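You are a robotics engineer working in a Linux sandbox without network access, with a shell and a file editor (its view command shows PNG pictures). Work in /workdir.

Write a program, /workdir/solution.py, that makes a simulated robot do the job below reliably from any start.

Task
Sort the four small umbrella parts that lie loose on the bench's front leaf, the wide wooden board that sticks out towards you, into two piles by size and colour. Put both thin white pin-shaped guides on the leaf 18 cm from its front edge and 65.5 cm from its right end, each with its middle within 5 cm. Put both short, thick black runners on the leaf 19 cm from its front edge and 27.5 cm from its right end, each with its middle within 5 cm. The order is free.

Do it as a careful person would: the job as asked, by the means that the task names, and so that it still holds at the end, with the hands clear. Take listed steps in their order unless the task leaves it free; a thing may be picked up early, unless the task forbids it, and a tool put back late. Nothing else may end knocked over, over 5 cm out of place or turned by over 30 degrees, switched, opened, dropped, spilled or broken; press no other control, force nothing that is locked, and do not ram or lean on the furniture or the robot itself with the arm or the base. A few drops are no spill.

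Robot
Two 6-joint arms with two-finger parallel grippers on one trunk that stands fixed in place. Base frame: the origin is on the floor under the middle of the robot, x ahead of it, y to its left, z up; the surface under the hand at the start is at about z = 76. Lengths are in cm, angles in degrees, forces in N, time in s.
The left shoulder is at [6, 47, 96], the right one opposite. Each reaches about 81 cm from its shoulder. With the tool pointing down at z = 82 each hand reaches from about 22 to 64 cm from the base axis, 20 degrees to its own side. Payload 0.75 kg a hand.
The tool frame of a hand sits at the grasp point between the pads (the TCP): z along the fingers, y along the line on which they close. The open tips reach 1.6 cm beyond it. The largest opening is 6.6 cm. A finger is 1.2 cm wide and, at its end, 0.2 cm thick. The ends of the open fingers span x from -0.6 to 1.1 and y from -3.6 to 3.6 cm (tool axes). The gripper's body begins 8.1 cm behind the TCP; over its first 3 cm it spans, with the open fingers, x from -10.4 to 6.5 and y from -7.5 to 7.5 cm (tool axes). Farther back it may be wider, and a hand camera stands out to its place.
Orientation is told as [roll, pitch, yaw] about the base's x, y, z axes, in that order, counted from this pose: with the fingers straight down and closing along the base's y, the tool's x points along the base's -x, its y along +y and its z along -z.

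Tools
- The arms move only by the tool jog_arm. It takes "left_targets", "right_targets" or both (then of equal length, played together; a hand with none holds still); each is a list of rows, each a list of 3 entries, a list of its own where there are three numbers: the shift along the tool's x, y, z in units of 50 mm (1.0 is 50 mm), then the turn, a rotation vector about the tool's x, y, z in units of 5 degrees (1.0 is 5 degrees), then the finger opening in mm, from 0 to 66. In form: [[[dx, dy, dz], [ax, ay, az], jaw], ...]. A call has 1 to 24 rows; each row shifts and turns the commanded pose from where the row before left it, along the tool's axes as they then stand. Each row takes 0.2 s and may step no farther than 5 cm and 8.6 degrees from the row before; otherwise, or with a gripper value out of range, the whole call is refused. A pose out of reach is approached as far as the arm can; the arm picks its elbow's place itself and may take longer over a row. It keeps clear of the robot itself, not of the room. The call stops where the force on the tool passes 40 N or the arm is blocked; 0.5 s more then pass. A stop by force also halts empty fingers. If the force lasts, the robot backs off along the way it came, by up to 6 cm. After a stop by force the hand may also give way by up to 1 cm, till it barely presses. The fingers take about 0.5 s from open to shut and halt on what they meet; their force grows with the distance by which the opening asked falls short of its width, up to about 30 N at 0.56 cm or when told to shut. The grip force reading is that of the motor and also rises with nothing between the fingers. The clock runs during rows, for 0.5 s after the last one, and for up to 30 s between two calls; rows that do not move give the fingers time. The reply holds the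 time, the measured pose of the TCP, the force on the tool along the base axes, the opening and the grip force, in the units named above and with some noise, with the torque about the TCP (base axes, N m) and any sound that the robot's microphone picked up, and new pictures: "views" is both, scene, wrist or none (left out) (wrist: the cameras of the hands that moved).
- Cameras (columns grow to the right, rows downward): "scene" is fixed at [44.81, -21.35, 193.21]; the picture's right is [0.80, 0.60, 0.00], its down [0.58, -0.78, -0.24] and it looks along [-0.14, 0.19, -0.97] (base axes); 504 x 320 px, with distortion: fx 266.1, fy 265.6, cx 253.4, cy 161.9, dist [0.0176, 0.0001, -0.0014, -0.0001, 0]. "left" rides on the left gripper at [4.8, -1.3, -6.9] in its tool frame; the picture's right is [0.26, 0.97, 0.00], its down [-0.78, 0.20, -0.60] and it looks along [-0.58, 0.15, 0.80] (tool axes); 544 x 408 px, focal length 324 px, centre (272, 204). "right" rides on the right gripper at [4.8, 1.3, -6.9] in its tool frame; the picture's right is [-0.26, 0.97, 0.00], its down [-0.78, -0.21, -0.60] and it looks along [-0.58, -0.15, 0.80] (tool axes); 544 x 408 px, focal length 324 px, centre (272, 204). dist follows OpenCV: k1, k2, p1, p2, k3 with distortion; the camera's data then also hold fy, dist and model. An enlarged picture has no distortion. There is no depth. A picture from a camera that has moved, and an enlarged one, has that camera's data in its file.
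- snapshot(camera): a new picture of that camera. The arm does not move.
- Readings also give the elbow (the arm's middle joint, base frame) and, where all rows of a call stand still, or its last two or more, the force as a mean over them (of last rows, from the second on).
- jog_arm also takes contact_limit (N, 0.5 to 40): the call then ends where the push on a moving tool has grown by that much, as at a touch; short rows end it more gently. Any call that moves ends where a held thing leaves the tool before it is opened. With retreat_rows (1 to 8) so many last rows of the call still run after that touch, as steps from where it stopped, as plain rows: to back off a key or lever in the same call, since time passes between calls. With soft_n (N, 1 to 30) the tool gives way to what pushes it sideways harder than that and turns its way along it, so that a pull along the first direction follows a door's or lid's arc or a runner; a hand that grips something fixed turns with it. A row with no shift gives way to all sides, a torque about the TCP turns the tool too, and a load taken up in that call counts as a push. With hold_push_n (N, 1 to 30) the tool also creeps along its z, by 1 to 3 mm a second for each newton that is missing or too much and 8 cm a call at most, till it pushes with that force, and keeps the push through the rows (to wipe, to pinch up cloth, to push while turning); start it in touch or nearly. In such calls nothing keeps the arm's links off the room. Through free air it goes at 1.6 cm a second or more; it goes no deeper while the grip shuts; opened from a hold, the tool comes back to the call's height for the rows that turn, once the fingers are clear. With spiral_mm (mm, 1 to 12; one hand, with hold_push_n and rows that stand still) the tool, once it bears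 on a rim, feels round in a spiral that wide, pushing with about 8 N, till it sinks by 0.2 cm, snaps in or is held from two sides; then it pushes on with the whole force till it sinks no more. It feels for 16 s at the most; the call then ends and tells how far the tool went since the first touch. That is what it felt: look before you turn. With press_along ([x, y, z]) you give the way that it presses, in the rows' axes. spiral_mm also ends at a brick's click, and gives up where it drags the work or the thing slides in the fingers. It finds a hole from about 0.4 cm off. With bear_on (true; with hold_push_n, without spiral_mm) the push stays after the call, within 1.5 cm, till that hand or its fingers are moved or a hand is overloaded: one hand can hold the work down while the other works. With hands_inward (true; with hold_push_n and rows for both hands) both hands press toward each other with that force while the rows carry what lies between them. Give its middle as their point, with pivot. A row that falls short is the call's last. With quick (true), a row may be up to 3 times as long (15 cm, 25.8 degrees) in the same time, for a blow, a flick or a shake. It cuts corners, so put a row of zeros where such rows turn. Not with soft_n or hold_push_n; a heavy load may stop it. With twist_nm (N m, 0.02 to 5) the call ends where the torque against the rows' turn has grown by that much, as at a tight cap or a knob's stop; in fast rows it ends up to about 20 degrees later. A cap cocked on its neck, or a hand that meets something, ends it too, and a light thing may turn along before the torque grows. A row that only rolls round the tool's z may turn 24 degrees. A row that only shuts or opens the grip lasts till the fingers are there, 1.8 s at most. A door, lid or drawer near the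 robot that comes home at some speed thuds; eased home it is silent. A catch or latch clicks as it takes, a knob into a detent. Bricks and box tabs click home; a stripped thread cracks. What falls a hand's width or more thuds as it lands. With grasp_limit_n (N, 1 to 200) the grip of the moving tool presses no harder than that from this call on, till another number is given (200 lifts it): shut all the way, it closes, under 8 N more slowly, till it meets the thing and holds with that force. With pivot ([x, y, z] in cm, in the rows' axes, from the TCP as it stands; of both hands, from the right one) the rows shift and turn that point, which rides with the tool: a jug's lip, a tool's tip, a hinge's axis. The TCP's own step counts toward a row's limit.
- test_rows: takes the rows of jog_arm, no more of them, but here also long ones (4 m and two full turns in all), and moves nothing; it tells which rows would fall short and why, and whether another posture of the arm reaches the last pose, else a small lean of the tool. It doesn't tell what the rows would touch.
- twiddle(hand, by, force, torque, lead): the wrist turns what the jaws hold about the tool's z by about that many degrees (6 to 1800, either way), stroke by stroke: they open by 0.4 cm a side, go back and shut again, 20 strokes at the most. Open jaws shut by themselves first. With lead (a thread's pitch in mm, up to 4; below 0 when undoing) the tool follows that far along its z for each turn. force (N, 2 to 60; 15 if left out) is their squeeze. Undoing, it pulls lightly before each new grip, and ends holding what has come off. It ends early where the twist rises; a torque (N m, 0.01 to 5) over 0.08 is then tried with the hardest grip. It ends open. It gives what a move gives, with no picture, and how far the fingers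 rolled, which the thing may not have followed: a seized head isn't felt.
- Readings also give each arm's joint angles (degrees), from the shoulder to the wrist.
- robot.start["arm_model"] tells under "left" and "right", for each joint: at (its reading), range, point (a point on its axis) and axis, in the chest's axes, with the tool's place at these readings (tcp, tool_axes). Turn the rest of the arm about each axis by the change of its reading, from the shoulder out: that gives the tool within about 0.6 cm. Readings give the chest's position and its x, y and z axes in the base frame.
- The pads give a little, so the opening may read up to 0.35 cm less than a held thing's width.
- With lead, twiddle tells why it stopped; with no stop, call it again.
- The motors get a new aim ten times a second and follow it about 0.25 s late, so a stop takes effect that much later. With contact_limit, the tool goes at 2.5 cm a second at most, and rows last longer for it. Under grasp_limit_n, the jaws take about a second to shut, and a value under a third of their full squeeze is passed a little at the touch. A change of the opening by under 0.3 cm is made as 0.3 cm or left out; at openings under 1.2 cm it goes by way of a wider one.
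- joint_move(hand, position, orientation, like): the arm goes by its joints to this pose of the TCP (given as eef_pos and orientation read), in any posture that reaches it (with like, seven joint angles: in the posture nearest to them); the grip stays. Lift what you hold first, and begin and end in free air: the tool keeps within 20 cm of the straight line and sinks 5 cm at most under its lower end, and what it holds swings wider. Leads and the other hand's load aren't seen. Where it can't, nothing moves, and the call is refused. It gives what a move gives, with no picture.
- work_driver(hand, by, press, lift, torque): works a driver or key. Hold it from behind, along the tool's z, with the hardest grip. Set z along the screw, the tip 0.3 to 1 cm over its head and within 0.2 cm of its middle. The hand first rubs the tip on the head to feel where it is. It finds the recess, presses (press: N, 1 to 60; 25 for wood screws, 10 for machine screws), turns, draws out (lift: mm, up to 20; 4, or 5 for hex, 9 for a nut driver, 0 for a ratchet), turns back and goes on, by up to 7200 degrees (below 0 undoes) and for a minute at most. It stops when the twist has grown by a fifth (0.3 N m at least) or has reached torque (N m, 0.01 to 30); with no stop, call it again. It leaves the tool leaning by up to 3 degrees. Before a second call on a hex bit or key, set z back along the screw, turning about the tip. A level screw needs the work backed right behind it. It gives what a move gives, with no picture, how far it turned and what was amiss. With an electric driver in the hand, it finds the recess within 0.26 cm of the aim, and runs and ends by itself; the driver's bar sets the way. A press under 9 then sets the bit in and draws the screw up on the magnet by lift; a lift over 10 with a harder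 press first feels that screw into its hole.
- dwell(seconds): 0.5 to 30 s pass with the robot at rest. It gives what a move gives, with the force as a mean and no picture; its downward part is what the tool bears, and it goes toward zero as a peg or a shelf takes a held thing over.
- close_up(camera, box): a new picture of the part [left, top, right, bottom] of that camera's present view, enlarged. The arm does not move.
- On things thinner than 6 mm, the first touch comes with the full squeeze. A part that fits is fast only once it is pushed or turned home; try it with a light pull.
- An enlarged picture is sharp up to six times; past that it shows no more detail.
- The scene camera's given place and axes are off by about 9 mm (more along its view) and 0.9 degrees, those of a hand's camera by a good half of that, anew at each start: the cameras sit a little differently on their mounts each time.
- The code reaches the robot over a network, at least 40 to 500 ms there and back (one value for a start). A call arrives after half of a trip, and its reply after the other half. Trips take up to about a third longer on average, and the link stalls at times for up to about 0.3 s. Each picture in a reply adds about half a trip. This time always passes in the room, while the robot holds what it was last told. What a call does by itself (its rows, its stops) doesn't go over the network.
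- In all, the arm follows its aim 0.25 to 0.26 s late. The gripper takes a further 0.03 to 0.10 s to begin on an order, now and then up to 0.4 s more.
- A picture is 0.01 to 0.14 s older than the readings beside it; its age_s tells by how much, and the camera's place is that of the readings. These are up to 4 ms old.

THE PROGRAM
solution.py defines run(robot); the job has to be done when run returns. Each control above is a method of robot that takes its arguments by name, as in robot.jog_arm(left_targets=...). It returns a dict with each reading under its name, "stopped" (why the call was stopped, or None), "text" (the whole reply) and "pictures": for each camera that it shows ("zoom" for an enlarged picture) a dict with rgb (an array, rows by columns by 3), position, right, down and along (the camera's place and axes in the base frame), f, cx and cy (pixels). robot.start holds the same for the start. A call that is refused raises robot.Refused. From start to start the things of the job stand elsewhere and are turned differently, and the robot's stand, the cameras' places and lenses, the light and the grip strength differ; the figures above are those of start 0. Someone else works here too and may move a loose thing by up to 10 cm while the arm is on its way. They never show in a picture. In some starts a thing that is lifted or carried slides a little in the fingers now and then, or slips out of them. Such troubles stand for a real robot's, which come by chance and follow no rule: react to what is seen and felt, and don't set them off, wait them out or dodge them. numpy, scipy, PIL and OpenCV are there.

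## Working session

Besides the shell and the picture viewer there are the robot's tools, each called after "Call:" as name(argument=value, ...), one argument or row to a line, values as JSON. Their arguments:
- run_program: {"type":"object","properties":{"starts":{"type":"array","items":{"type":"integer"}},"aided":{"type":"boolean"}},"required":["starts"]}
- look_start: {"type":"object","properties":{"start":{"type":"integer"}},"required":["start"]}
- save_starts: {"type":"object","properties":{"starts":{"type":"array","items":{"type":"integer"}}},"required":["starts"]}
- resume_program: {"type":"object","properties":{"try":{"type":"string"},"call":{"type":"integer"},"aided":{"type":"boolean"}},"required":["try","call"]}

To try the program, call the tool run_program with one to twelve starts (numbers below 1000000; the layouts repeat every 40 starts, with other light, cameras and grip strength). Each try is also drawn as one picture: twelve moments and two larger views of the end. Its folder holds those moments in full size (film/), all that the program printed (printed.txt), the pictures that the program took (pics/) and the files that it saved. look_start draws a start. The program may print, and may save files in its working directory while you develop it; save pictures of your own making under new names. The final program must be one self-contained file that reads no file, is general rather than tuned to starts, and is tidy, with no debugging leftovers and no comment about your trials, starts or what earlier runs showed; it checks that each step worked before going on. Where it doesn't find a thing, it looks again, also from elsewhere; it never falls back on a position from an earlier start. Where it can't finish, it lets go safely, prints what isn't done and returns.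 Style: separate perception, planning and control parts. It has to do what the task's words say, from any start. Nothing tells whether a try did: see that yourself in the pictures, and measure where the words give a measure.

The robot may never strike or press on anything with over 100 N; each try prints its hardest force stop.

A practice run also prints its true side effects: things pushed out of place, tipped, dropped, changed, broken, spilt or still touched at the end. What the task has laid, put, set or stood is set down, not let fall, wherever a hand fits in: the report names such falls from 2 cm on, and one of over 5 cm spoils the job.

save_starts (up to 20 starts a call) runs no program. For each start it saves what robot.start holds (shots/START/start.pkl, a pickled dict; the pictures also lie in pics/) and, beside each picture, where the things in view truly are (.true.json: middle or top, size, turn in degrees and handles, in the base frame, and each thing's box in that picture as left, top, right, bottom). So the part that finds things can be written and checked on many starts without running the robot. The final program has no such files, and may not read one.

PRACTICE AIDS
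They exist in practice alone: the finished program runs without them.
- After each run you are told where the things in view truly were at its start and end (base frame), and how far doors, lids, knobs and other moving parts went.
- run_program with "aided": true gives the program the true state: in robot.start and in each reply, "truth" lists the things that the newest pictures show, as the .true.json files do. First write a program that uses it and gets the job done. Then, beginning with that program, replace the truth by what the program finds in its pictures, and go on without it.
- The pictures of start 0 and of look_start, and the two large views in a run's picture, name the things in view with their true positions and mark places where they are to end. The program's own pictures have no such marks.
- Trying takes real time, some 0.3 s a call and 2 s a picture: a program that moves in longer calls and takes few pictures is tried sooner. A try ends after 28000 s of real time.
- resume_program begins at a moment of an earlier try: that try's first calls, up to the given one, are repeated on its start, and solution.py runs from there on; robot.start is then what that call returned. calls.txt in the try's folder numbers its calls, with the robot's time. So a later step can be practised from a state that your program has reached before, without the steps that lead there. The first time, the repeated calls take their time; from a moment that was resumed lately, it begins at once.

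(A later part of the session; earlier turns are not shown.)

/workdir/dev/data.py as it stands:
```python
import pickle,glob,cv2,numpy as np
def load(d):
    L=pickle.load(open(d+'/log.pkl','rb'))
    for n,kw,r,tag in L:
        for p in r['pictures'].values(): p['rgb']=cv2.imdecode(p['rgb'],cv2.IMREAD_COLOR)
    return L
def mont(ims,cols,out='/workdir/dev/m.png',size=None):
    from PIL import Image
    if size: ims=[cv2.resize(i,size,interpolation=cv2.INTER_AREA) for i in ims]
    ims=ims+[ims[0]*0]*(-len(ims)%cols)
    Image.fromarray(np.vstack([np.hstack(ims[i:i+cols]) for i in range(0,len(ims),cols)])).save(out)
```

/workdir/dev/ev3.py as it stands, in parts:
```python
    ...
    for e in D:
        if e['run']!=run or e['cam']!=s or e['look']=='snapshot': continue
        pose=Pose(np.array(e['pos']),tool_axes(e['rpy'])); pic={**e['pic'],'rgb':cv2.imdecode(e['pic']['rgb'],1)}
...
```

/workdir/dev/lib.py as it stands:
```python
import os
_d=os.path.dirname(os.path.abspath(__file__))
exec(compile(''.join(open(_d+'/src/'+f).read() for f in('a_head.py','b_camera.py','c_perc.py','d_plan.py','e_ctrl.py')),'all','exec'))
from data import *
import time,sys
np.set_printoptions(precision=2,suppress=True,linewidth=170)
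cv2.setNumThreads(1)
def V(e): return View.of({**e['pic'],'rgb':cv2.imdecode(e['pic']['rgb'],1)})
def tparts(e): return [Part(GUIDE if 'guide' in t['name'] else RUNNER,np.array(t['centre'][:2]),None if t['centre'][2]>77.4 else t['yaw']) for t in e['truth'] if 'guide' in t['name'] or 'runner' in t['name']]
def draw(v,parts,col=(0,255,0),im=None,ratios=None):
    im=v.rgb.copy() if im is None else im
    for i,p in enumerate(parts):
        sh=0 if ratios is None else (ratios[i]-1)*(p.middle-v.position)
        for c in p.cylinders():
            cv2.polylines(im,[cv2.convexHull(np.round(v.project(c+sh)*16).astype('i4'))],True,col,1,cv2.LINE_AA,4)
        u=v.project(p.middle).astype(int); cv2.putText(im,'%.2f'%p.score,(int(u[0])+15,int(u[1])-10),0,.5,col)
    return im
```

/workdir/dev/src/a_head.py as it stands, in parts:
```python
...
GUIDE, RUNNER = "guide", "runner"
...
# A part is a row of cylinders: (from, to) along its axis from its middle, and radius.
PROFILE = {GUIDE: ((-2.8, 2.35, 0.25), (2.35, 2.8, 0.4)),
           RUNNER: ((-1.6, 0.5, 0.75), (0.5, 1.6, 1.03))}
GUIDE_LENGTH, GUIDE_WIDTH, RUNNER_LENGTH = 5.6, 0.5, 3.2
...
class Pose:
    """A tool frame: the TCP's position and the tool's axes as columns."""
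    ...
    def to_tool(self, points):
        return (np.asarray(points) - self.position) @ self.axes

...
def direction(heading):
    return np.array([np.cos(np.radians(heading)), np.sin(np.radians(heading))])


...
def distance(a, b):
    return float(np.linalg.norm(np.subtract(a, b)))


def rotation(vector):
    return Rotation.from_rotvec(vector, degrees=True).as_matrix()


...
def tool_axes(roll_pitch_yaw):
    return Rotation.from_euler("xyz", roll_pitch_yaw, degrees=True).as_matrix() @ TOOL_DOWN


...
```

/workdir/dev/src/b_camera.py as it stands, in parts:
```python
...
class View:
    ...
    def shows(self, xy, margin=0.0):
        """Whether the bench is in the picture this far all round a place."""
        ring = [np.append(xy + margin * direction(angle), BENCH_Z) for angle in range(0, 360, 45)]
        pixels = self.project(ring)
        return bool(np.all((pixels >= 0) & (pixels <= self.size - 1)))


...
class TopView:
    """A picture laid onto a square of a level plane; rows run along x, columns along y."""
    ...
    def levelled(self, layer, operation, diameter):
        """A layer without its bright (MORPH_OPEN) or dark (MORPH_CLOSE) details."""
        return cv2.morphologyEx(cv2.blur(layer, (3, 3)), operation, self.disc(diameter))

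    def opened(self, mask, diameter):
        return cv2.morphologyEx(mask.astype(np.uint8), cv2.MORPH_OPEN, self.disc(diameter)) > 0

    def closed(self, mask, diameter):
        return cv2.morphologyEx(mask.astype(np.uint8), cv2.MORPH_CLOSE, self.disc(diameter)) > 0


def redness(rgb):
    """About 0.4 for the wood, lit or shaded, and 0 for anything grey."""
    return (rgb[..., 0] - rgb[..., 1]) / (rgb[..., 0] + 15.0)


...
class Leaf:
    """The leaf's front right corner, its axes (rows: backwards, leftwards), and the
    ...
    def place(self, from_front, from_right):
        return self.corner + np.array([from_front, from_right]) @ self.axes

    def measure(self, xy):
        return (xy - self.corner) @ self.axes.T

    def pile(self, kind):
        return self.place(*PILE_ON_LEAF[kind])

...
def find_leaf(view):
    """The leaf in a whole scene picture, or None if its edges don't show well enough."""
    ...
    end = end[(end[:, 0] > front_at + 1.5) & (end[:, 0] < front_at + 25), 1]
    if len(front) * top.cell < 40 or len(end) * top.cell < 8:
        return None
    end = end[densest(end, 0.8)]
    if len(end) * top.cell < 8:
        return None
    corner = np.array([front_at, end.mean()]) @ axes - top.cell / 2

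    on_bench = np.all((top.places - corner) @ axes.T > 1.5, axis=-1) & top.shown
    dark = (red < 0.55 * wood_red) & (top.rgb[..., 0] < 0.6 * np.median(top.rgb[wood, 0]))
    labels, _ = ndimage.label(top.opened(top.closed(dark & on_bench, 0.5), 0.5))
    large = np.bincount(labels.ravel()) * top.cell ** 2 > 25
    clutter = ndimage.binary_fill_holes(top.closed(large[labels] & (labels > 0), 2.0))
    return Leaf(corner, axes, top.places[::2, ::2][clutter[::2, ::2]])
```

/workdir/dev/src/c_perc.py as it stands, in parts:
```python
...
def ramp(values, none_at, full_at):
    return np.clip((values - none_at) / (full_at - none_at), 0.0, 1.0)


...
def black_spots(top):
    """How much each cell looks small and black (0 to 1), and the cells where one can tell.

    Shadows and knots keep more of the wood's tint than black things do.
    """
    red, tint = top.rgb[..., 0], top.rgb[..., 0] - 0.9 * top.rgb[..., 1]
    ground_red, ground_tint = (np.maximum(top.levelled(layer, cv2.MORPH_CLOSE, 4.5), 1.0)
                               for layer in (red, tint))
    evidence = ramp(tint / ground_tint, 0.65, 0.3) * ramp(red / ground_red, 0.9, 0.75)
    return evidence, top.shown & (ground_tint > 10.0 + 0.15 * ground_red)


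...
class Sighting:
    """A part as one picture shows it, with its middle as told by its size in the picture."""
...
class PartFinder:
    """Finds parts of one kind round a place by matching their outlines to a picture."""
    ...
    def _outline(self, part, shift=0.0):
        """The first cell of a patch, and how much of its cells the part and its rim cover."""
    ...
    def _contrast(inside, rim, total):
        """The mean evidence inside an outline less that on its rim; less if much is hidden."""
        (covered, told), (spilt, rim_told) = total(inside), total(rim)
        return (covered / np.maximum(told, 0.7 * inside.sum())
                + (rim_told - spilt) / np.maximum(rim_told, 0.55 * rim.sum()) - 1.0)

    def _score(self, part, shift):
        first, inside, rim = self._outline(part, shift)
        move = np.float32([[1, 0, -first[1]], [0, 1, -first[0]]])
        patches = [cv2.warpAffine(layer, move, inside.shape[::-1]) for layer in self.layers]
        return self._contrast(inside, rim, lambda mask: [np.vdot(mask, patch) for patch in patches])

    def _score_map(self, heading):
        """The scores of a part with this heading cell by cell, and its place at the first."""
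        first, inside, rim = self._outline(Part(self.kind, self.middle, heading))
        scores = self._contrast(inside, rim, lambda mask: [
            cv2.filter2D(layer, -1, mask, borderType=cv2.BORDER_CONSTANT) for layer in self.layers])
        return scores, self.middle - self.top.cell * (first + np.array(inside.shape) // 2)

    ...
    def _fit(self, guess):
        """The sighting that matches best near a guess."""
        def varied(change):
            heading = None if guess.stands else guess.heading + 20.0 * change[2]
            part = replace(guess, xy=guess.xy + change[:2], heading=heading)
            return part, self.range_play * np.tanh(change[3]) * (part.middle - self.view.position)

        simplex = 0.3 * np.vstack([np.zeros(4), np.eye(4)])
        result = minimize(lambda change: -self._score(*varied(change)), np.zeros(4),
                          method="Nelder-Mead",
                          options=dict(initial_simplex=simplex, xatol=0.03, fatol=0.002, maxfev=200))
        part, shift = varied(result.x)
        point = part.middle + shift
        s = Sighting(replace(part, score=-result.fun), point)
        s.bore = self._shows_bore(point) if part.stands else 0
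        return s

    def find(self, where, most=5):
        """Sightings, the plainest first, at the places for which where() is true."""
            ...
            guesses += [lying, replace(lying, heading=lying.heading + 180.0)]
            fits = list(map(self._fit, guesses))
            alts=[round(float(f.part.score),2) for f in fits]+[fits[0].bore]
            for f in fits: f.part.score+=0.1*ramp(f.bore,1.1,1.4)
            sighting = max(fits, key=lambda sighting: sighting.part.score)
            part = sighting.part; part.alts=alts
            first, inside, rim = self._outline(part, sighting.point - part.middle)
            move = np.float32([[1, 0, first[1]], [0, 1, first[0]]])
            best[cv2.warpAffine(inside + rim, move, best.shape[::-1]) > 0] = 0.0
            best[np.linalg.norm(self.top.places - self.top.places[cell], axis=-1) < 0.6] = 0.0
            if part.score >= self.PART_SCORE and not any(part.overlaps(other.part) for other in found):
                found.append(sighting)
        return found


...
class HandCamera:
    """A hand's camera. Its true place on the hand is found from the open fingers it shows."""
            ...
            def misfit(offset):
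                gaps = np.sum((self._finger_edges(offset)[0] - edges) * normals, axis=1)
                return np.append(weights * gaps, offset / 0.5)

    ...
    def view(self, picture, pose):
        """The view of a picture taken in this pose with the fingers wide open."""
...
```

View /workdir/dev/m.png

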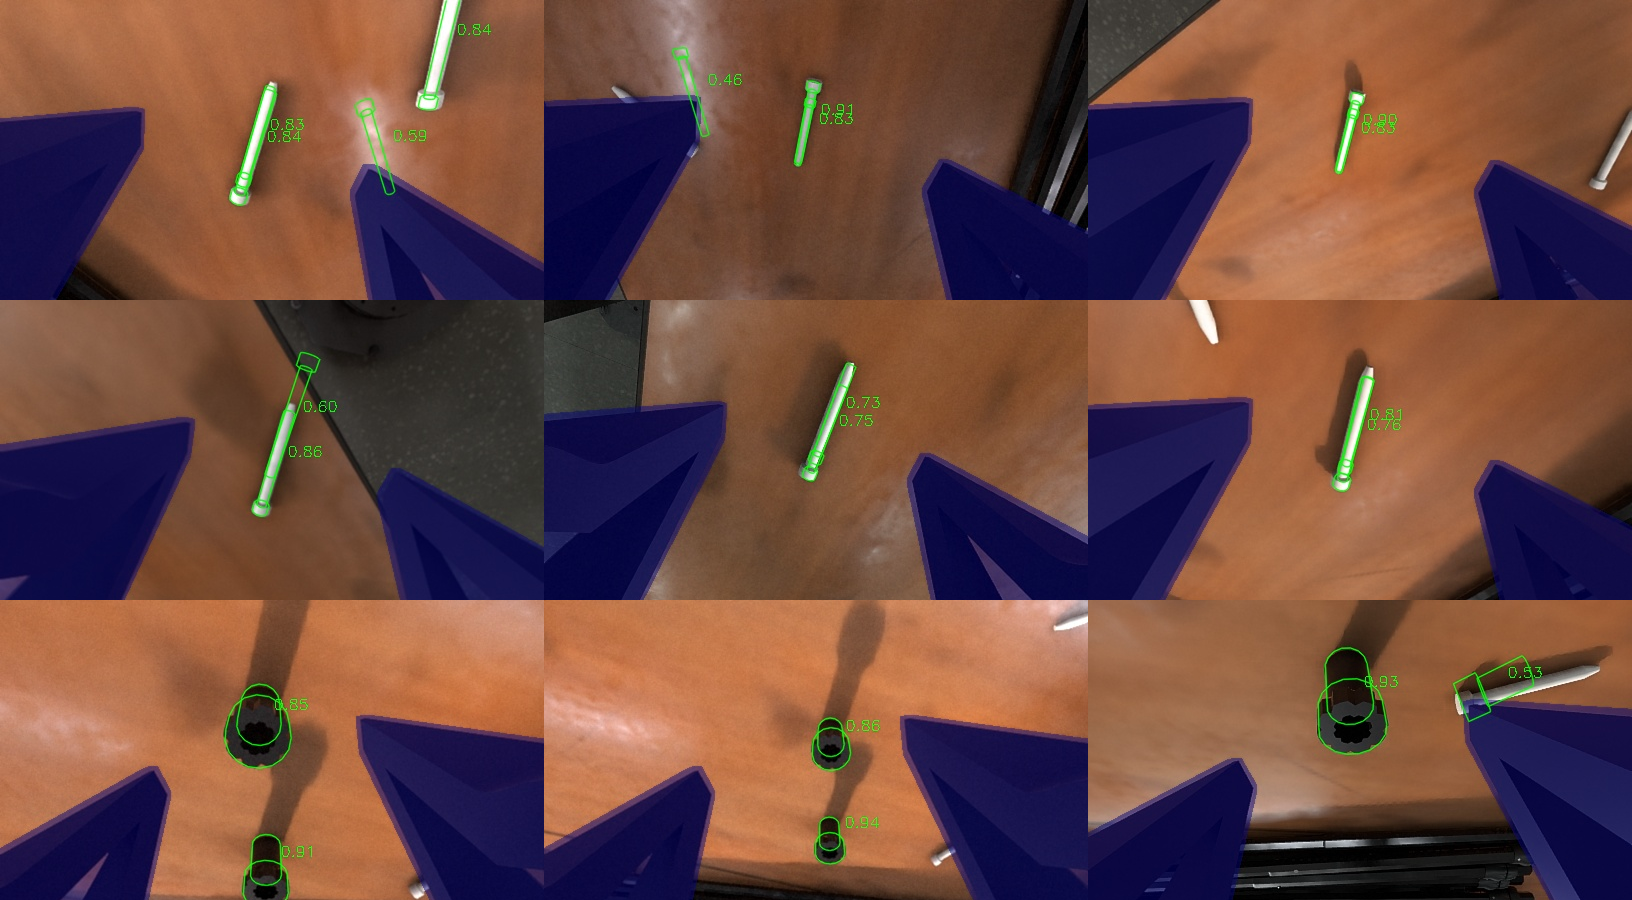

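```bash
cd /workdir/dev && python - <<'E'
p='/workdir/dev/src/c_perc.py'; s=open(p).read()
a=s.index('    def _score(self'); b=s.index('    def _score_map')
s=s[:a]+'''    def _match(self, part, shift):
        """An outline's score, and by how many cells the evidence prevails inside it."""
        first, inside, rim = self._outline(part, shift)
        move = np.float32([[1, 0, -first[1]], [0, 1, -first[0]]])
        evidence, telling = (cv2.warpAffine(layer, move, inside.shape[::-1]) for layer in self.layers)
        score = self._contrast(inside, rim, lambda mask: (np.vdot(mask, evidence), np.vdot(mask, telling)))
        return score, np.vdot(inside, 2 * evidence - telling)

'''+s[b:]
a=s.index('        simplex = '); b=s.index('        s.bore')
s=s[:a]+'''        def misfit(change):
            score, gain = self._match(*varied(change))
            return 0.05 * change[3] ** 2 - score - gain / area

        area = self._outline(guess)[1].sum()
        simplex = 0.3 * np.vstack([np.zeros(4), np.eye(4)])
        result = minimize(misfit, np.zeros(4), method="Nelder-Mead",
                          options=dict(initial_simplex=simplex, xatol=0.03, fatol=0.003, maxfev=200))
        part, shift = varied(result.x)
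        point = part.middle + shift
        s = Sighting(replace(part, score=self._match(part, shift)[0]), point)
'''+s[b:]
s=s.replace('''            best[cv2.warpAffine(inside + rim, move, best.shape[::-1]) > 0] = 0.0
''','''            best[cv2.warpAffine(inside + rim, move, best.shape[::-1]) > 0] = 0.0
            if part.score >= 0.55:
                taken = cv2.dilate(cv2.warpAffine(inside, move, best.shape[::-1]), None) > 0
                self.layers = [layer * ~taken for layer in self.layers]
''')
open(p,'w').write(s)
E
cat > ev6.py <<'E'
from lib import *
D=pickle.load(open('ds.pkl','rb'))
S=[]
for run in sorted({e['run'] for e in D}):
  for s in('left','right'):
    cam=None
    for e in D:
        if e['run']!=run or e['cam']!=s or e['look'] in('snapshot','far'): continue
        pose=Pose(np.array(e['pos']),tool_axes(e['rpy'])); pic={**e['pic'],'rgb':cv2.imdecode(e['pic']['rgb'],1)}
        if cam is None: cam=HandCamera(pic,pose); cam.shades*=9; continue
        v=cam.view(pic,pose); t=min(tparts(e),key=lambda t:np.hypot(*pose.to_tool(t.middle)[:2]))
        f=PartFinder(v,t.kind,t.xy,8,0.07,0.3); L=f.layers; g=f.find(lambda P:np.linalg.norm(P-t.xy,axis=-1)<2,1)[0]; f.layers=L
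        S.append((f,g.part,t,pose))
def test(k,prof):
    PROFILE[k]=prof; r=[]
    for f,g,t,pose in S:
        if t.kind==k:
            s=f._fit(g); r.append((distance(s.point,pose.position)-distance(t.middle,pose.position),s.part.score))
    r=np.array(r); print(k,prof,'range bias %.2f sd %.2f max %.2f score %.3f'%(r[:,0].mean(),r[:,0].std(),np.abs(r[:,0]).max(),r[:,1].mean()))
for tube in(.75,.8,.85):
    for z,rc in((.5,1.03),(.2,1.03),(.5,1.1),(.7,1.1),(.2,1.1)): test(RUNNER,((-1.6,z,tube),(z,1.6,rc)))
for r in(.22,.25):
    test(GUIDE,((-2.8,2.35,r),(2.35,2.8,.4))); test(GUIDE,((-2.8,-2.3,.16),(-2.3,2.35,r),(2.35,2.8,.4)))
E
python ev6.py
```

```text
runner ((-1.6, 0.5, 0.75), (0.5, 1.6, 1.03)) range bias -0.76 sd 0.20 max 1.11 score 0.874
runner ((-1.6, 0.2, 0.75), (0.2, 1.6, 1.03)) range bias -0.73 sd 0.20 max 1.12 score 0.867
runner ((-1.6, 0.5, 0.75), (0.5, 1.6, 1.1)) range bias -0.37 sd 0.18 max 0.71 score 0.869
runner ((-1.6, 0.7, 0.75), (0.7, 1.6, 1.1)) range bias -0.39 sd 0.17 max 0.75 score 0.875
runner ((-1.6, 0.2, 0.75), (0.2, 1.6, 1.1)) range bias -0.36 sd 0.19 max 0.76 score 0.862
runner ((-1.6, 0.5, 0.8), (0.5, 1.6, 1.03)) range bias -0.69 sd 0.19 max 0.99 score 0.873
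runner ((-1.6, 0.2, 0.8), (0.2, 1.6, 1.03)) range bias -0.66 sd 0.22 max 1.01 score 0.866
runner ((-1.6, 0.5, 0.8), (0.5, 1.6, 1.1)) range bias -0.30 sd 0.19 max 0.66 score 0.875
runner ((-1.6, 0.7, 0.8), (0.7, 1.6, 1.1)) range bias -0.34 sd 0.18 max 0.67 score 0.880
runner ((-1.6, 0.2, 0.8), (0.2, 1.6, 1.1)) range bias -0.29 sd 0.21 max 0.74 score 0.867
runner ((-1.6, 0.5, 0.85), (0.5, 1.6, 1.03)) range bias -0.62 sd 0.21 max 0.95 score 0.867
runner ((-1.6, 0.2, 0.85), (0.2, 1.6, 1.03)) range bias -0.58 sd 0.22 max 0.95 score 0.862
runner ((-1.6, 0.5, 0.85), (0.5, 1.6, 1.1)) range bias -0.23 sd 0.20 max 0.60 score 0.877
runner ((-1.6, 0.7, 0.85), (0.7, 1.6, 1.1)) range bias -0.25 sd 0.18 max 0.60 score 0.880
runner ((-1.6, 0.2, 0.85), (0.2, 1.6, 1.1)) range bias -0.20 sd 0.21 max 0.61 score 0.870
guide ((-2.8, 2.35, 0.22), (2.35, 2.8, 0.4)) range bias 0.47 sd 0.59 max 1.58 score 0.863
guide ((-2.8, -2.3, 0.16), (-2.3, 2.35, 0.22), (2.35, 2.8, 0.4)) range bias 0.23 sd 0.61 max 1.53 score 0.869
guide ((-2.8, 2.35, 0.25), (2.35, 2.8, 0.4)) range bias 0.79 sd 0.51 max 1.87 score 0.855
guide ((-2.8, -2.3, 0.16), (-2.3, 2.35, 0.25), (2.35, 2.8, 0.4)) range bias 0.38 sd 0.56 max 1.44 score 0.859
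```

```bash
cd /workdir/dev && python - <<'E'
p='/workdir/dev/src/a_head.py'; s=open(p).read()
s=s.replace('''PROFILE = {GUIDE: ((-2.8, 2.35, 0.25), (2.35, 2.8, 0.4)),
           RUNNER: ((-1.6, 0.5, 0.75), (0.5, 1.6, 1.03))}''','''PROFILE = {GUIDE: ((-2.8, -2.3, 0.16), (-2.3, 2.35, 0.23), (2.35, 2.8, 0.4)),
           RUNNER: ((-1.6, 0.6, 0.8), (0.6, 1.6, 1.1))}''')
open(p,'w').write(s)
E
python ev3.py >/dev/null; python ev4.py
cat > ev7.py <<'E'
from lib import *
O=pickle.load(open('hand.pkl','rb'))
for o in O: o['f']=min(o['F'],key=lambda f:distance(f['point'],o['true']))
P=[(a,b) for a,b in zip(O[::2],O[1::2])]
assert all(a['look']=='far' and b['look']=='near' for a,b in P)
def solve(looks,sa,sr,sz=0.3):
    z=looks[0]['f']['mid'][2]
    def res(x):
        m=np.r_[x[:2],z+x[2]]; R=rotation(x[3:6]); out=[x[2]/sz,*(x[3:6]/3)]
        for o in looks:
            seen=o['pos']+(m-o['pos'])@R
            ray=o['f']['point']-o['eye']; L=np.linalg.norm(ray); ray=ray/L
            d=seen-o['f']['point']; al=d@ray
            out+=[*((d-al*ray)/(sa*L)),al/(sr*L)]
        return out
    return least_squares(res,np.r_[looks[-1]['f']['xy'],0,0,0,0]).x
for k in(RUNNER,GUIDE):
  for name,n,sa,sr in(('near',1,.01,9),('near',1,.01,.03),('both',2,.01,9),('both',2,.005,9),('both',2,.0025,9),('both',2,.005,.1),('both',2,.005,.05)):
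    E=[]
    for p in P:
        if p[0]['kind']!=k: continue
        x=solve(p[-n:],sa,sr); y=p[1]['rpy'][2]; e=x[:2]-p[1]['true'][:2]; E.append([e@direction(y),e@direction(y+90),*e,*x[2:]])
    E=np.array(E); print(k,name,sa,sr,'mean',E.mean(0),'sd',E.std(0),'max',np.abs(E[:,:2]).max(0))
for p in P:
    x=solve(p,.005,.1); print(p[0]['run'][9:],p[0]['side'][0],np.round(p[1]['rpy']).astype(int),x[:2]-p[1]['true'][:2],x[2:].round(1)) if p[0]['kind']==RUNNER else 0
E
python ev7.py
```

```text
guide far 31 missing 0
  score [0.83 0.87 0.89 0.92] plane err [0.67 1.13 1.66] point err [0.63 1.18 1.56]
  range ratio [-0.91 -0.54  0.28  1.25  2.26]
  heading [-4.77 -4.32  1.59  3.54  8.27]
  false [0.48 0.37 0.36 0.34]
guide near 31 missing 0
  score [0.74 0.83 0.87 0.93] plane err [0.46 0.74 1.07] point err [0.52 0.82 1.16]
  range ratio [-0.71 -0.46  0.35  0.98  1.3 ]
  heading [-5.65 -4.46  1.5   3.51  8.82]
  false [0.65 0.58 0.57 0.53 0.5  0.46 0.43 0.41 0.41 0.4 ]
runner far 30 missing 0
  score [0.86 0.94 0.99 1.01] plane err [0.61 1.   1.08] point err [0.55 1.08 1.14]
  range ratio [-1.11 -0.91 -0.38 -0.1   0.23]
  stand margin [0.02 0.06 0.18 0.24] bore [3.2  3.98 4.56 6.64] lying 0
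  false [0.4]
runner near 30 missing 0
  score [0.85 0.93 0.99 1.01] plane err [0.29 0.71 0.84] point err [0.33 0.7  0.8 ]
  range ratio [-0.71 -0.56 -0.31 -0.12  0.  ]
  stand margin [0.05 0.1  0.24 0.33] bore [2.7  3.12 3.6  6.5 ] lying 0
  false [0.48]
runner near 0.01 9 mean [ 0.02 -0.13  0.09 -0.1   0.    0.   -0.    0.  ] sd [0.17 0.36 0.15 0.37 0.   0.   0.   0.  ] max [0.36 0.84]
runner near 0.01 0.03 mean [-0.05 -0.1   0.   -0.11  0.16  0.1  -0.04 -0.  ] sd [0.19 0.34 0.14 0.37 0.1  0.18 0.11 0.  ] max [0.45 0.72]
runner both 0.01 9 mean [ 0.01 -0.11  0.07 -0.08  0.    0.24  0.28  0.22] sd [0.1  0.36 0.17 0.33 0.01 0.96 1.38 0.62] max [0.2  0.79]
runner both 0.005 9 mean [ 0.01 -0.1   0.06 -0.08  0.    0.29  0.35  0.26] sd [0.09 0.36 0.19 0.32 0.01 1.15 1.65 0.74] max [0.21 0.77]
runner both 0.0025 9 mean [ 0.01 -0.09  0.05 -0.07  0.    0.3   0.37  0.27] sd [0.09 0.36 0.2  0.32 0.01 1.21 1.73 0.78] max [0.23 0.76]
runner both 0.005 0.1 mean [-0.01 -0.09  0.04 -0.08  0.04  0.31  0.35  0.26] sd [0.09 0.36 0.18 0.32 0.02 1.16 1.64 0.74] max [0.2  0.74]
runner both 0.005 0.05 mean [-0.04 -0.08  0.01 -0.08  0.11  0.35  0.34  0.26] sd [0.09 0.35 0.16 0.32 0.07 1.17 1.64 0.74] max [0.19 0.7 ]
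guide near 0.01 9 mean [ 0.11 -0.01  0.07  0.01 -0.   -0.   -0.    0.  ] sd [0.45 0.25 0.25 0.46 0.   0.   0.   0.  ] max [1.07 0.65]
guide near 0.01 0.03 mean [ 0.17  0.    0.15 -0.02 -0.08 -0.09 -0.22  0.  ] sd [0.45 0.27 0.3  0.44 0.19 0.44 0.43 0.  ] max [1.09 0.65]
guide both 0.01 9 mean [ 0.09  0.01  0.08 -0.01  0.   -0.22 -0.04  0.02] sd [0.38 0.25 0.2  0.41 0.01 1.37 1.46 0.5 ] max [0.79 0.58]
guide both 0.005 9 mean [ 0.09  0.01  0.07 -0.02  0.   -0.29 -0.04  0.03] sd [0.36 0.26 0.2  0.4  0.01 1.79 1.9  0.65] max [0.75 0.7 ]
guide both 0.0025 9 mean [ 0.09  0.01  0.07 -0.03  0.   -0.32 -0.04  0.03] sd [0.36 0.27 0.21 0.4  0.01 1.94 2.05 0.7 ] max [0.76 0.75]
guide both 0.005 0.1 mean [ 0.1   0.01  0.08 -0.03 -0.01 -0.3  -0.05  0.03] sd [0.36 0.27 0.21 0.4  0.04 1.8  1.89 0.64] max [0.79 0.7 ]
guide both 0.005 0.05 mean [ 0.12  0.01  0.1  -0.03 -0.05 -0.31 -0.07  0.03] sd [0.36 0.27 0.22 0.4  0.13 1.83 1.89 0.63] max [0.86 0.68]
10 r [  0 -32  24] [-0.33  0.26] [-0.  -0.2  1.9  0.7]
10 r [ 0 -4 39] [-0.02 -0.11] [0.  0.8 1.9 1.2]
15 r [ 0  0 34] [-0.08  0.04] [ 0.1 -1.2 -0.5 -0.8]
15 r [ 0 -8 30] [-0.06  0.01] [ 0.  -1.1 -0.4 -0.8]
4 r [ 0  0 28] [ 0.21 -0.42] [ 0.   2.5 -0.5  1.1]
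4 r [ 0  0 31] [ 0.25 -0.44] [ 0.   2.6 -0.4  1.1]
1 r [ 0  0 38] [-0.16  0.44] [ 0.  -0.7  1.7  0.3]
1 r [ 0  0 34] [-0.2   0.43] [ 0.  -1.2  1.7 -0. ]
12 r [ 0  0 25] [-0.04  0.33] [ 0.  -0.5  2.8  0.5]
12 r [ 0  0 36] [-0.08  0.36] [ 0.  -1.1  2.5  0.4]
13 r [ 0  0 32] [ 0.11 -0.28] [ 0.1 -0.6 -1.1 -0.6]
13 r [ 0 -4 29] [ 0.16 -0.31] [ 0.  -0.7 -1.1 -0.7]
17 r [ 0  0 21] [-0.05 -0.05] [ 0.1 -0.5 -1.5 -0.6]
17 r [ 0  0 25] [-0.07 -0.03] [ 0.1 -0.2 -1.5 -0.5]
18 r [  0 -12  28] [ 0.21 -0.67] [ 0.   0.7 -2.7 -0.5]
18 r [ 0  0 33] [ 0.25 -0.65] [ 0.1  0.8 -2.8 -0.5]
2 r [ 0 -8 34] [-0.08  0.39] [ 0.  -0.5  1.9  0.5]
2 r [ 0  0 31] [-0.1   0.36] [ 0.  -0.8  2.3  0.2]
3 r [ 0  0 36] [ 0.46 -0.53] [ 0.1  1.6 -1.2  0.3]
3 r [ 0  0 35] [ 0.53 -0.54] [ 0.1  2.  -0.9  0.5]
5 r [  0 -20  26] [ 0.02 -0.21] [ 0.   0.1 -0.7 -0.2]
5 r [ 0  0 38] [-0.   -0.07] [ 0.   0.4 -0.9 -0.1]
6 r [ 0  0 18] [-0.03  0.22] [0.  1.5 2.3 1.4]
6 r [ 0  0 31] [-0.12  0.15] [0.  0.9 2.5 1.3]
7 r [ 0  0 28] [ 0.14 -0.25] [ 0.   0.1 -0.1  0. ]
7 r [  0 -12  24] [ 0.01 -0.19] [0.  0.3 0.3 0.3]
8 r [ 0  0 33] [ 0.16 -0.23] [0.  0.1 0.  0. ]
8 r [  0 -12  31] [ 0.05 -0.22] [ 0.  -0.2  0.1 -0.1]
9 r [ 0  0 25] [-0.01 -0.07] [0.  2.2 2.1 1.8]
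9 r [ 0  0 34] [ 0.1  -0.05] [0.  2.2 2.5 1.7]
```

```bash
cd /workdir/dev && cat > ev1.py <<'E'
from lib import *
D=pickle.load(open('ds.pkl','rb'))
R=[];ims=[];leaves={}
t0=time.time();M={}
for e in D:
    if e['cam']=='scene' and e['tag']=='look': leaves[e['run']]=find_leaf(V(e))
Z=[e for e in D if e['cam']=='zoom'][::int(sys.argv[1])]
tops={e['run']:[t['top'] for t in e['truth'] if 'leaf' in t['name']][0] for e in D if e['call']=='start'}
for e in Z:
    v=V(e); T=tparts(e); leaf=leaves[e['run']]; top=tops[e['run']]; corner=np.array([top[0]-14,top[1]-62.5])
    ray=v.axes@np.append((v.size/2-v.centre)/v.focal,1); mid=(v.position+ray*(76-v.position[2])/ray[2])[:2]
    bad=False;allp=[]
    for k in(GUIDE,RUNNER):
        F=[s.part for s in PartFinder(v,k,mid,23,0.1).find(leaf.is_free)]; allp+=F
        for t in T:
            if t.kind==k and v.shows(leaf.place(*(t.xy-corner)),4) and not any(distance(leaf.measure(p.xy),t.xy-corner)<1.8 for p in F): print('missed',e['run'],e['i'],k); bad=True
        for p in F:
            err=min([leaf.measure(p.xy)-(t.xy-corner) for t in T if t.kind==k]+[np.array([9,9])],key=np.linalg.norm); d=np.linalg.norm(err)
            R.append((k,d<1.8,v.shows(p.xy,3),p.score,p.stands,p.alts))
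            if d<1.8 and v.shows(p.xy,3) and distance(p.xy,leaf.pile(k))<4: M[e['run'],k]=err
            if (d<1.8)!=(p.score>.55) and v.shows(p.xy,3) or (k==RUNNER and d<1.8 and not p.stands and v.shows(p.xy,3)): bad=True
    if bad: ims.append(cv2.resize(draw(v,allp),(504,320)))
print(len(Z),(time.time()-t0)/len(Z))
for k in(GUIDE,RUNNER):
    print(k,'true',np.percentile([r[3] for r in R if r[0]==k and r[1] and r[2]],[0,2,10,50,100]),'false',np.sort([r[3] for r in R if r[0]==k and not r[1]])[::-1][:15])
    print(np.array([v for (r,kk),v in M.items() if kk==k]).T)
print(np.percentile([r[5][0]-max(r[5][1:3]) for r in R if r[0]==RUNNER and r[1] and r[2]],[0,2,10,50,100]),np.percentile([r[5][3] for r in R if r[0]==RUNNER and r[1] and r[2]],[0,2,10,50,100]))
print(len(ims)); ims and mont(ims[:12],3)
E
python ev1.py 1
```

```text
179 1.7195404241870902
guide true [0.34 0.81 0.82 0.88 0.91] false [0.59 0.57 0.57 0.54 0.53 0.52 0.52 0.51 0.5  0.5  0.49 0.49 0.47 0.46 0.46]
[[-0.2   0.06 -0.2   0.11 -0.4   0.06 -0.26 -0.12  0.   -0.03 -0.2  -0.42  0.   -0.03 -0.33]
 [ 0.47  0.12  0.13  0.11  0.47 -0.11  0.2  -0.04  0.71  0.72  0.22 -0.07  1.11  0.25 -0.  ]]
runner true [0.81 0.84 0.91 0.96 1.  ] false [0.7  0.69 0.66 0.65 0.65 0.65 0.52 0.51 0.5  0.47 0.43 0.43 0.43 0.43 0.43]
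[[-0.04  0.04 -0.2   0.1  -0.35 -0.09 -0.1  -0.23 -0.14  0.01 -0.1  -0.35  0.21  0.11 -0.4 ]
 [ 0.39  0.14  0.31  0.17  0.54  0.07  0.31  0.1   0.43  0.56  0.33  0.09  0.45  0.29  0.12]]
[0.04 0.04 0.07 0.2  0.35] [3.29 3.45 3.68 5.04 6.3 ]
10
```

View /workdir/dev/m.png

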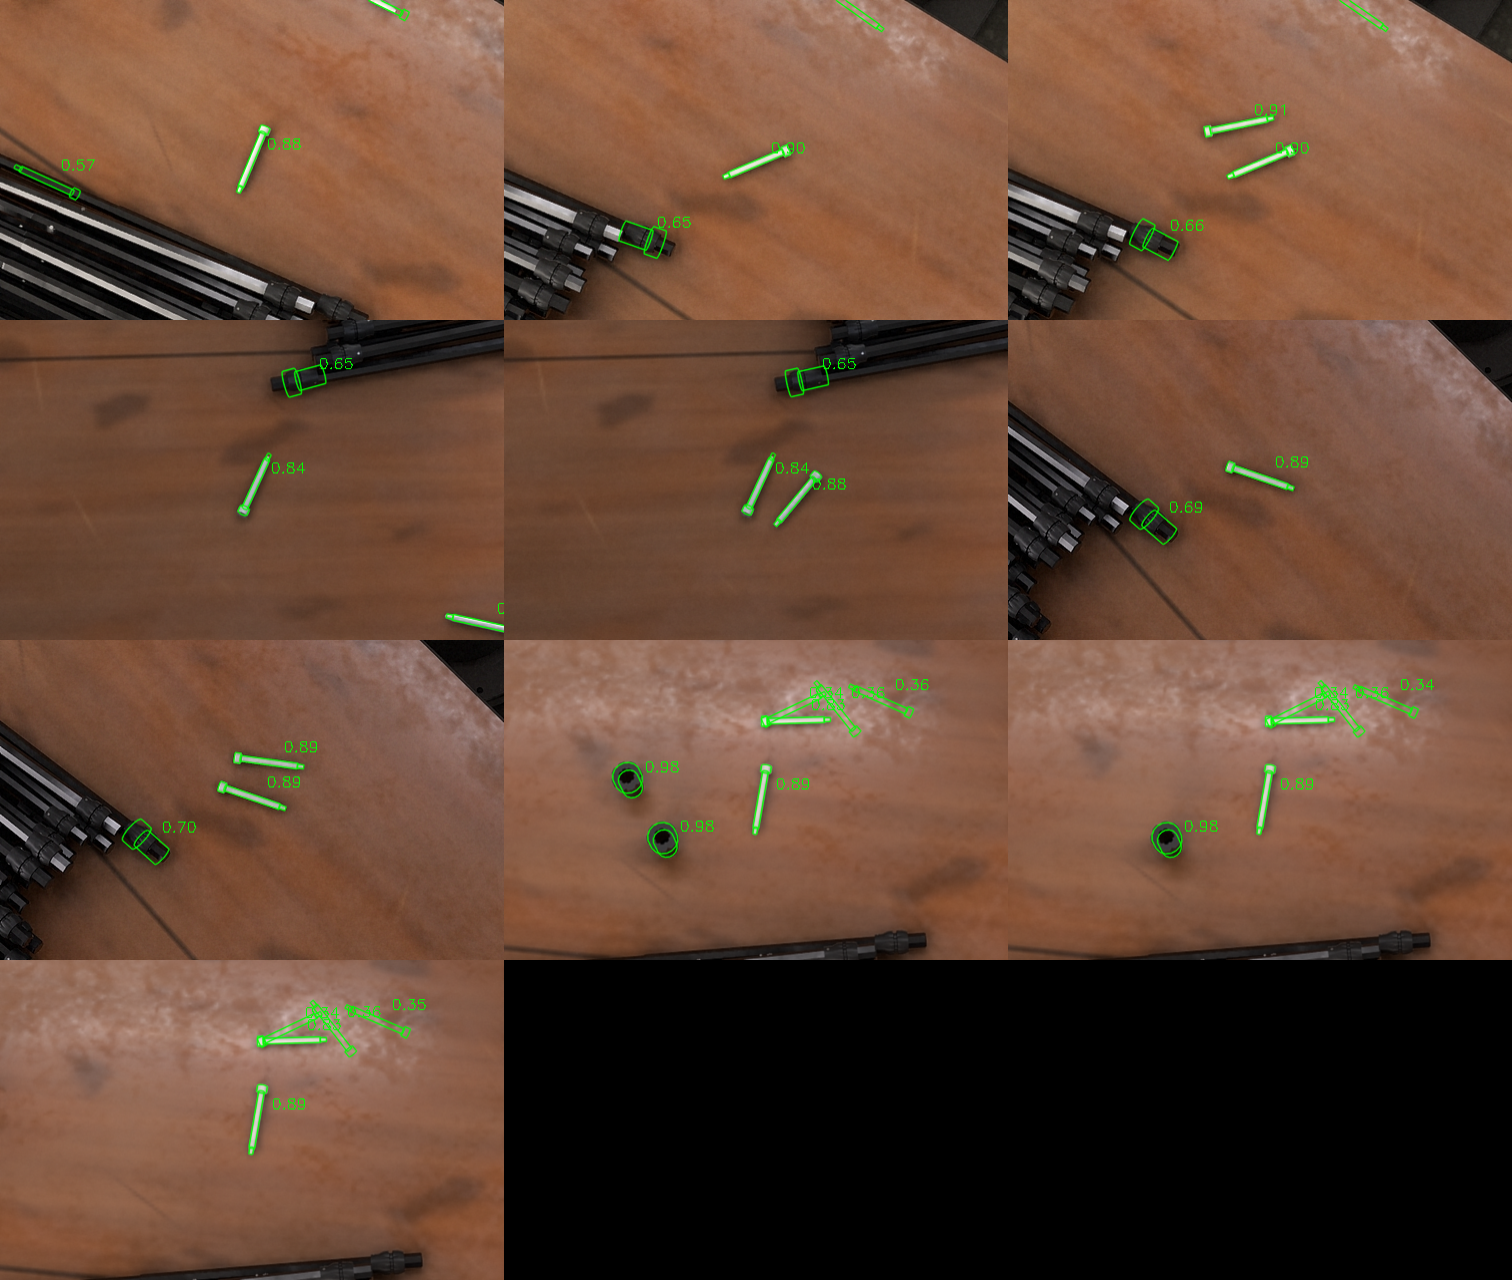

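```bash
cd /workdir/dev && python - <<'E'
p='/workdir/dev/src/b_camera.py'; s=open(p).read()
a=s.index('    on_bench = np.all((top.places')
s=s[:a]+'''    on_bench = np.all((top.places - corner) @ axes.T > [3.0, 1.5], axis=-1) & top.shown
    return Leaf(corner, axes, find_clutter(top, on_bench, np.median(top.rgb[wood], axis=0)))


def find_clutter(top, on_bench, wood_colour):
    """The places taken up by dark things larger than any part, with their thin or shiny ends."""
    grey = redness(top.rgb) / redness(wood_colour)
    dark = (grey < 0.55) & (top.rgb[..., 0] < 0.6 * wood_colour[0])
    labels, _ = ndimage.label(top.opened(top.closed(dark & on_bench, 0.5), 0.5))
    large = (np.bincount(labels.ravel()) * top.cell ** 2 > 25)[labels] & (labels > 0)
    not_wood = tint(top.rgb) < 0.55 * top.levelled(tint(top.rgb), cv2.MORPH_CLOSE, 15.0)
    whole = ndimage.binary_dilation(large, iterations=int(10 / top.cell),
                                    mask=top.closed((not_wood | large) & on_bench, 0.5))
    clutter = ndimage.binary_fill_holes(top.closed(whole, 2.0))
    return top.places[::2, ::2][clutter[::2, ::2]]


'''
s=s.replace('''def redness(rgb):''','''def tint(rgb):
    """High for the wood, about half that in a shadow, and low for anything grey."""
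    return rgb[..., 0] - 0.9 * rgb[..., 1]


def redness(rgb):''')
open(p,'w').write(s)
p='/workdir/dev/src/c_perc.py'; s=open(p).read()
s=s.replace("red, tint = top.rgb[..., 0], top.rgb[..., 0] - 0.9 * top.rgb[..., 1]","red, tinted = top.rgb[..., 0], tint(top.rgb)").replace("for layer in (red, tint))","for layer in (red, tinted))").replace("ramp(tint / ground_tint","ramp(tinted / ground_tint")
open(p,'w').write(s)
E
cat > ev8.py <<'E'
from lib import *
D=pickle.load(open('ds.pkl','rb'));ims=[]
for e in D:
    if e['cam']=='scene' and e['tag']=='look':
        v=V(e); leaf=find_leaf(v); top=TopView(v,leaf.place(30,50),50,.25); im=np.clip(top.rgb*1.4,0,255).astype('u1')
        m=cKDTree(leaf.clutter).query(top.places)[0]<1.3
        cs,_=cv2.findContours(m.astype('u1'),cv2.RETR_LIST,cv2.CHAIN_APPROX_NONE); cv2.drawContours(im,cs,-1,(0,255,0),1)
        ims.append(im[70:270])
mont(ims,4)
E
python ev8.py
```

```text
(no output)
```

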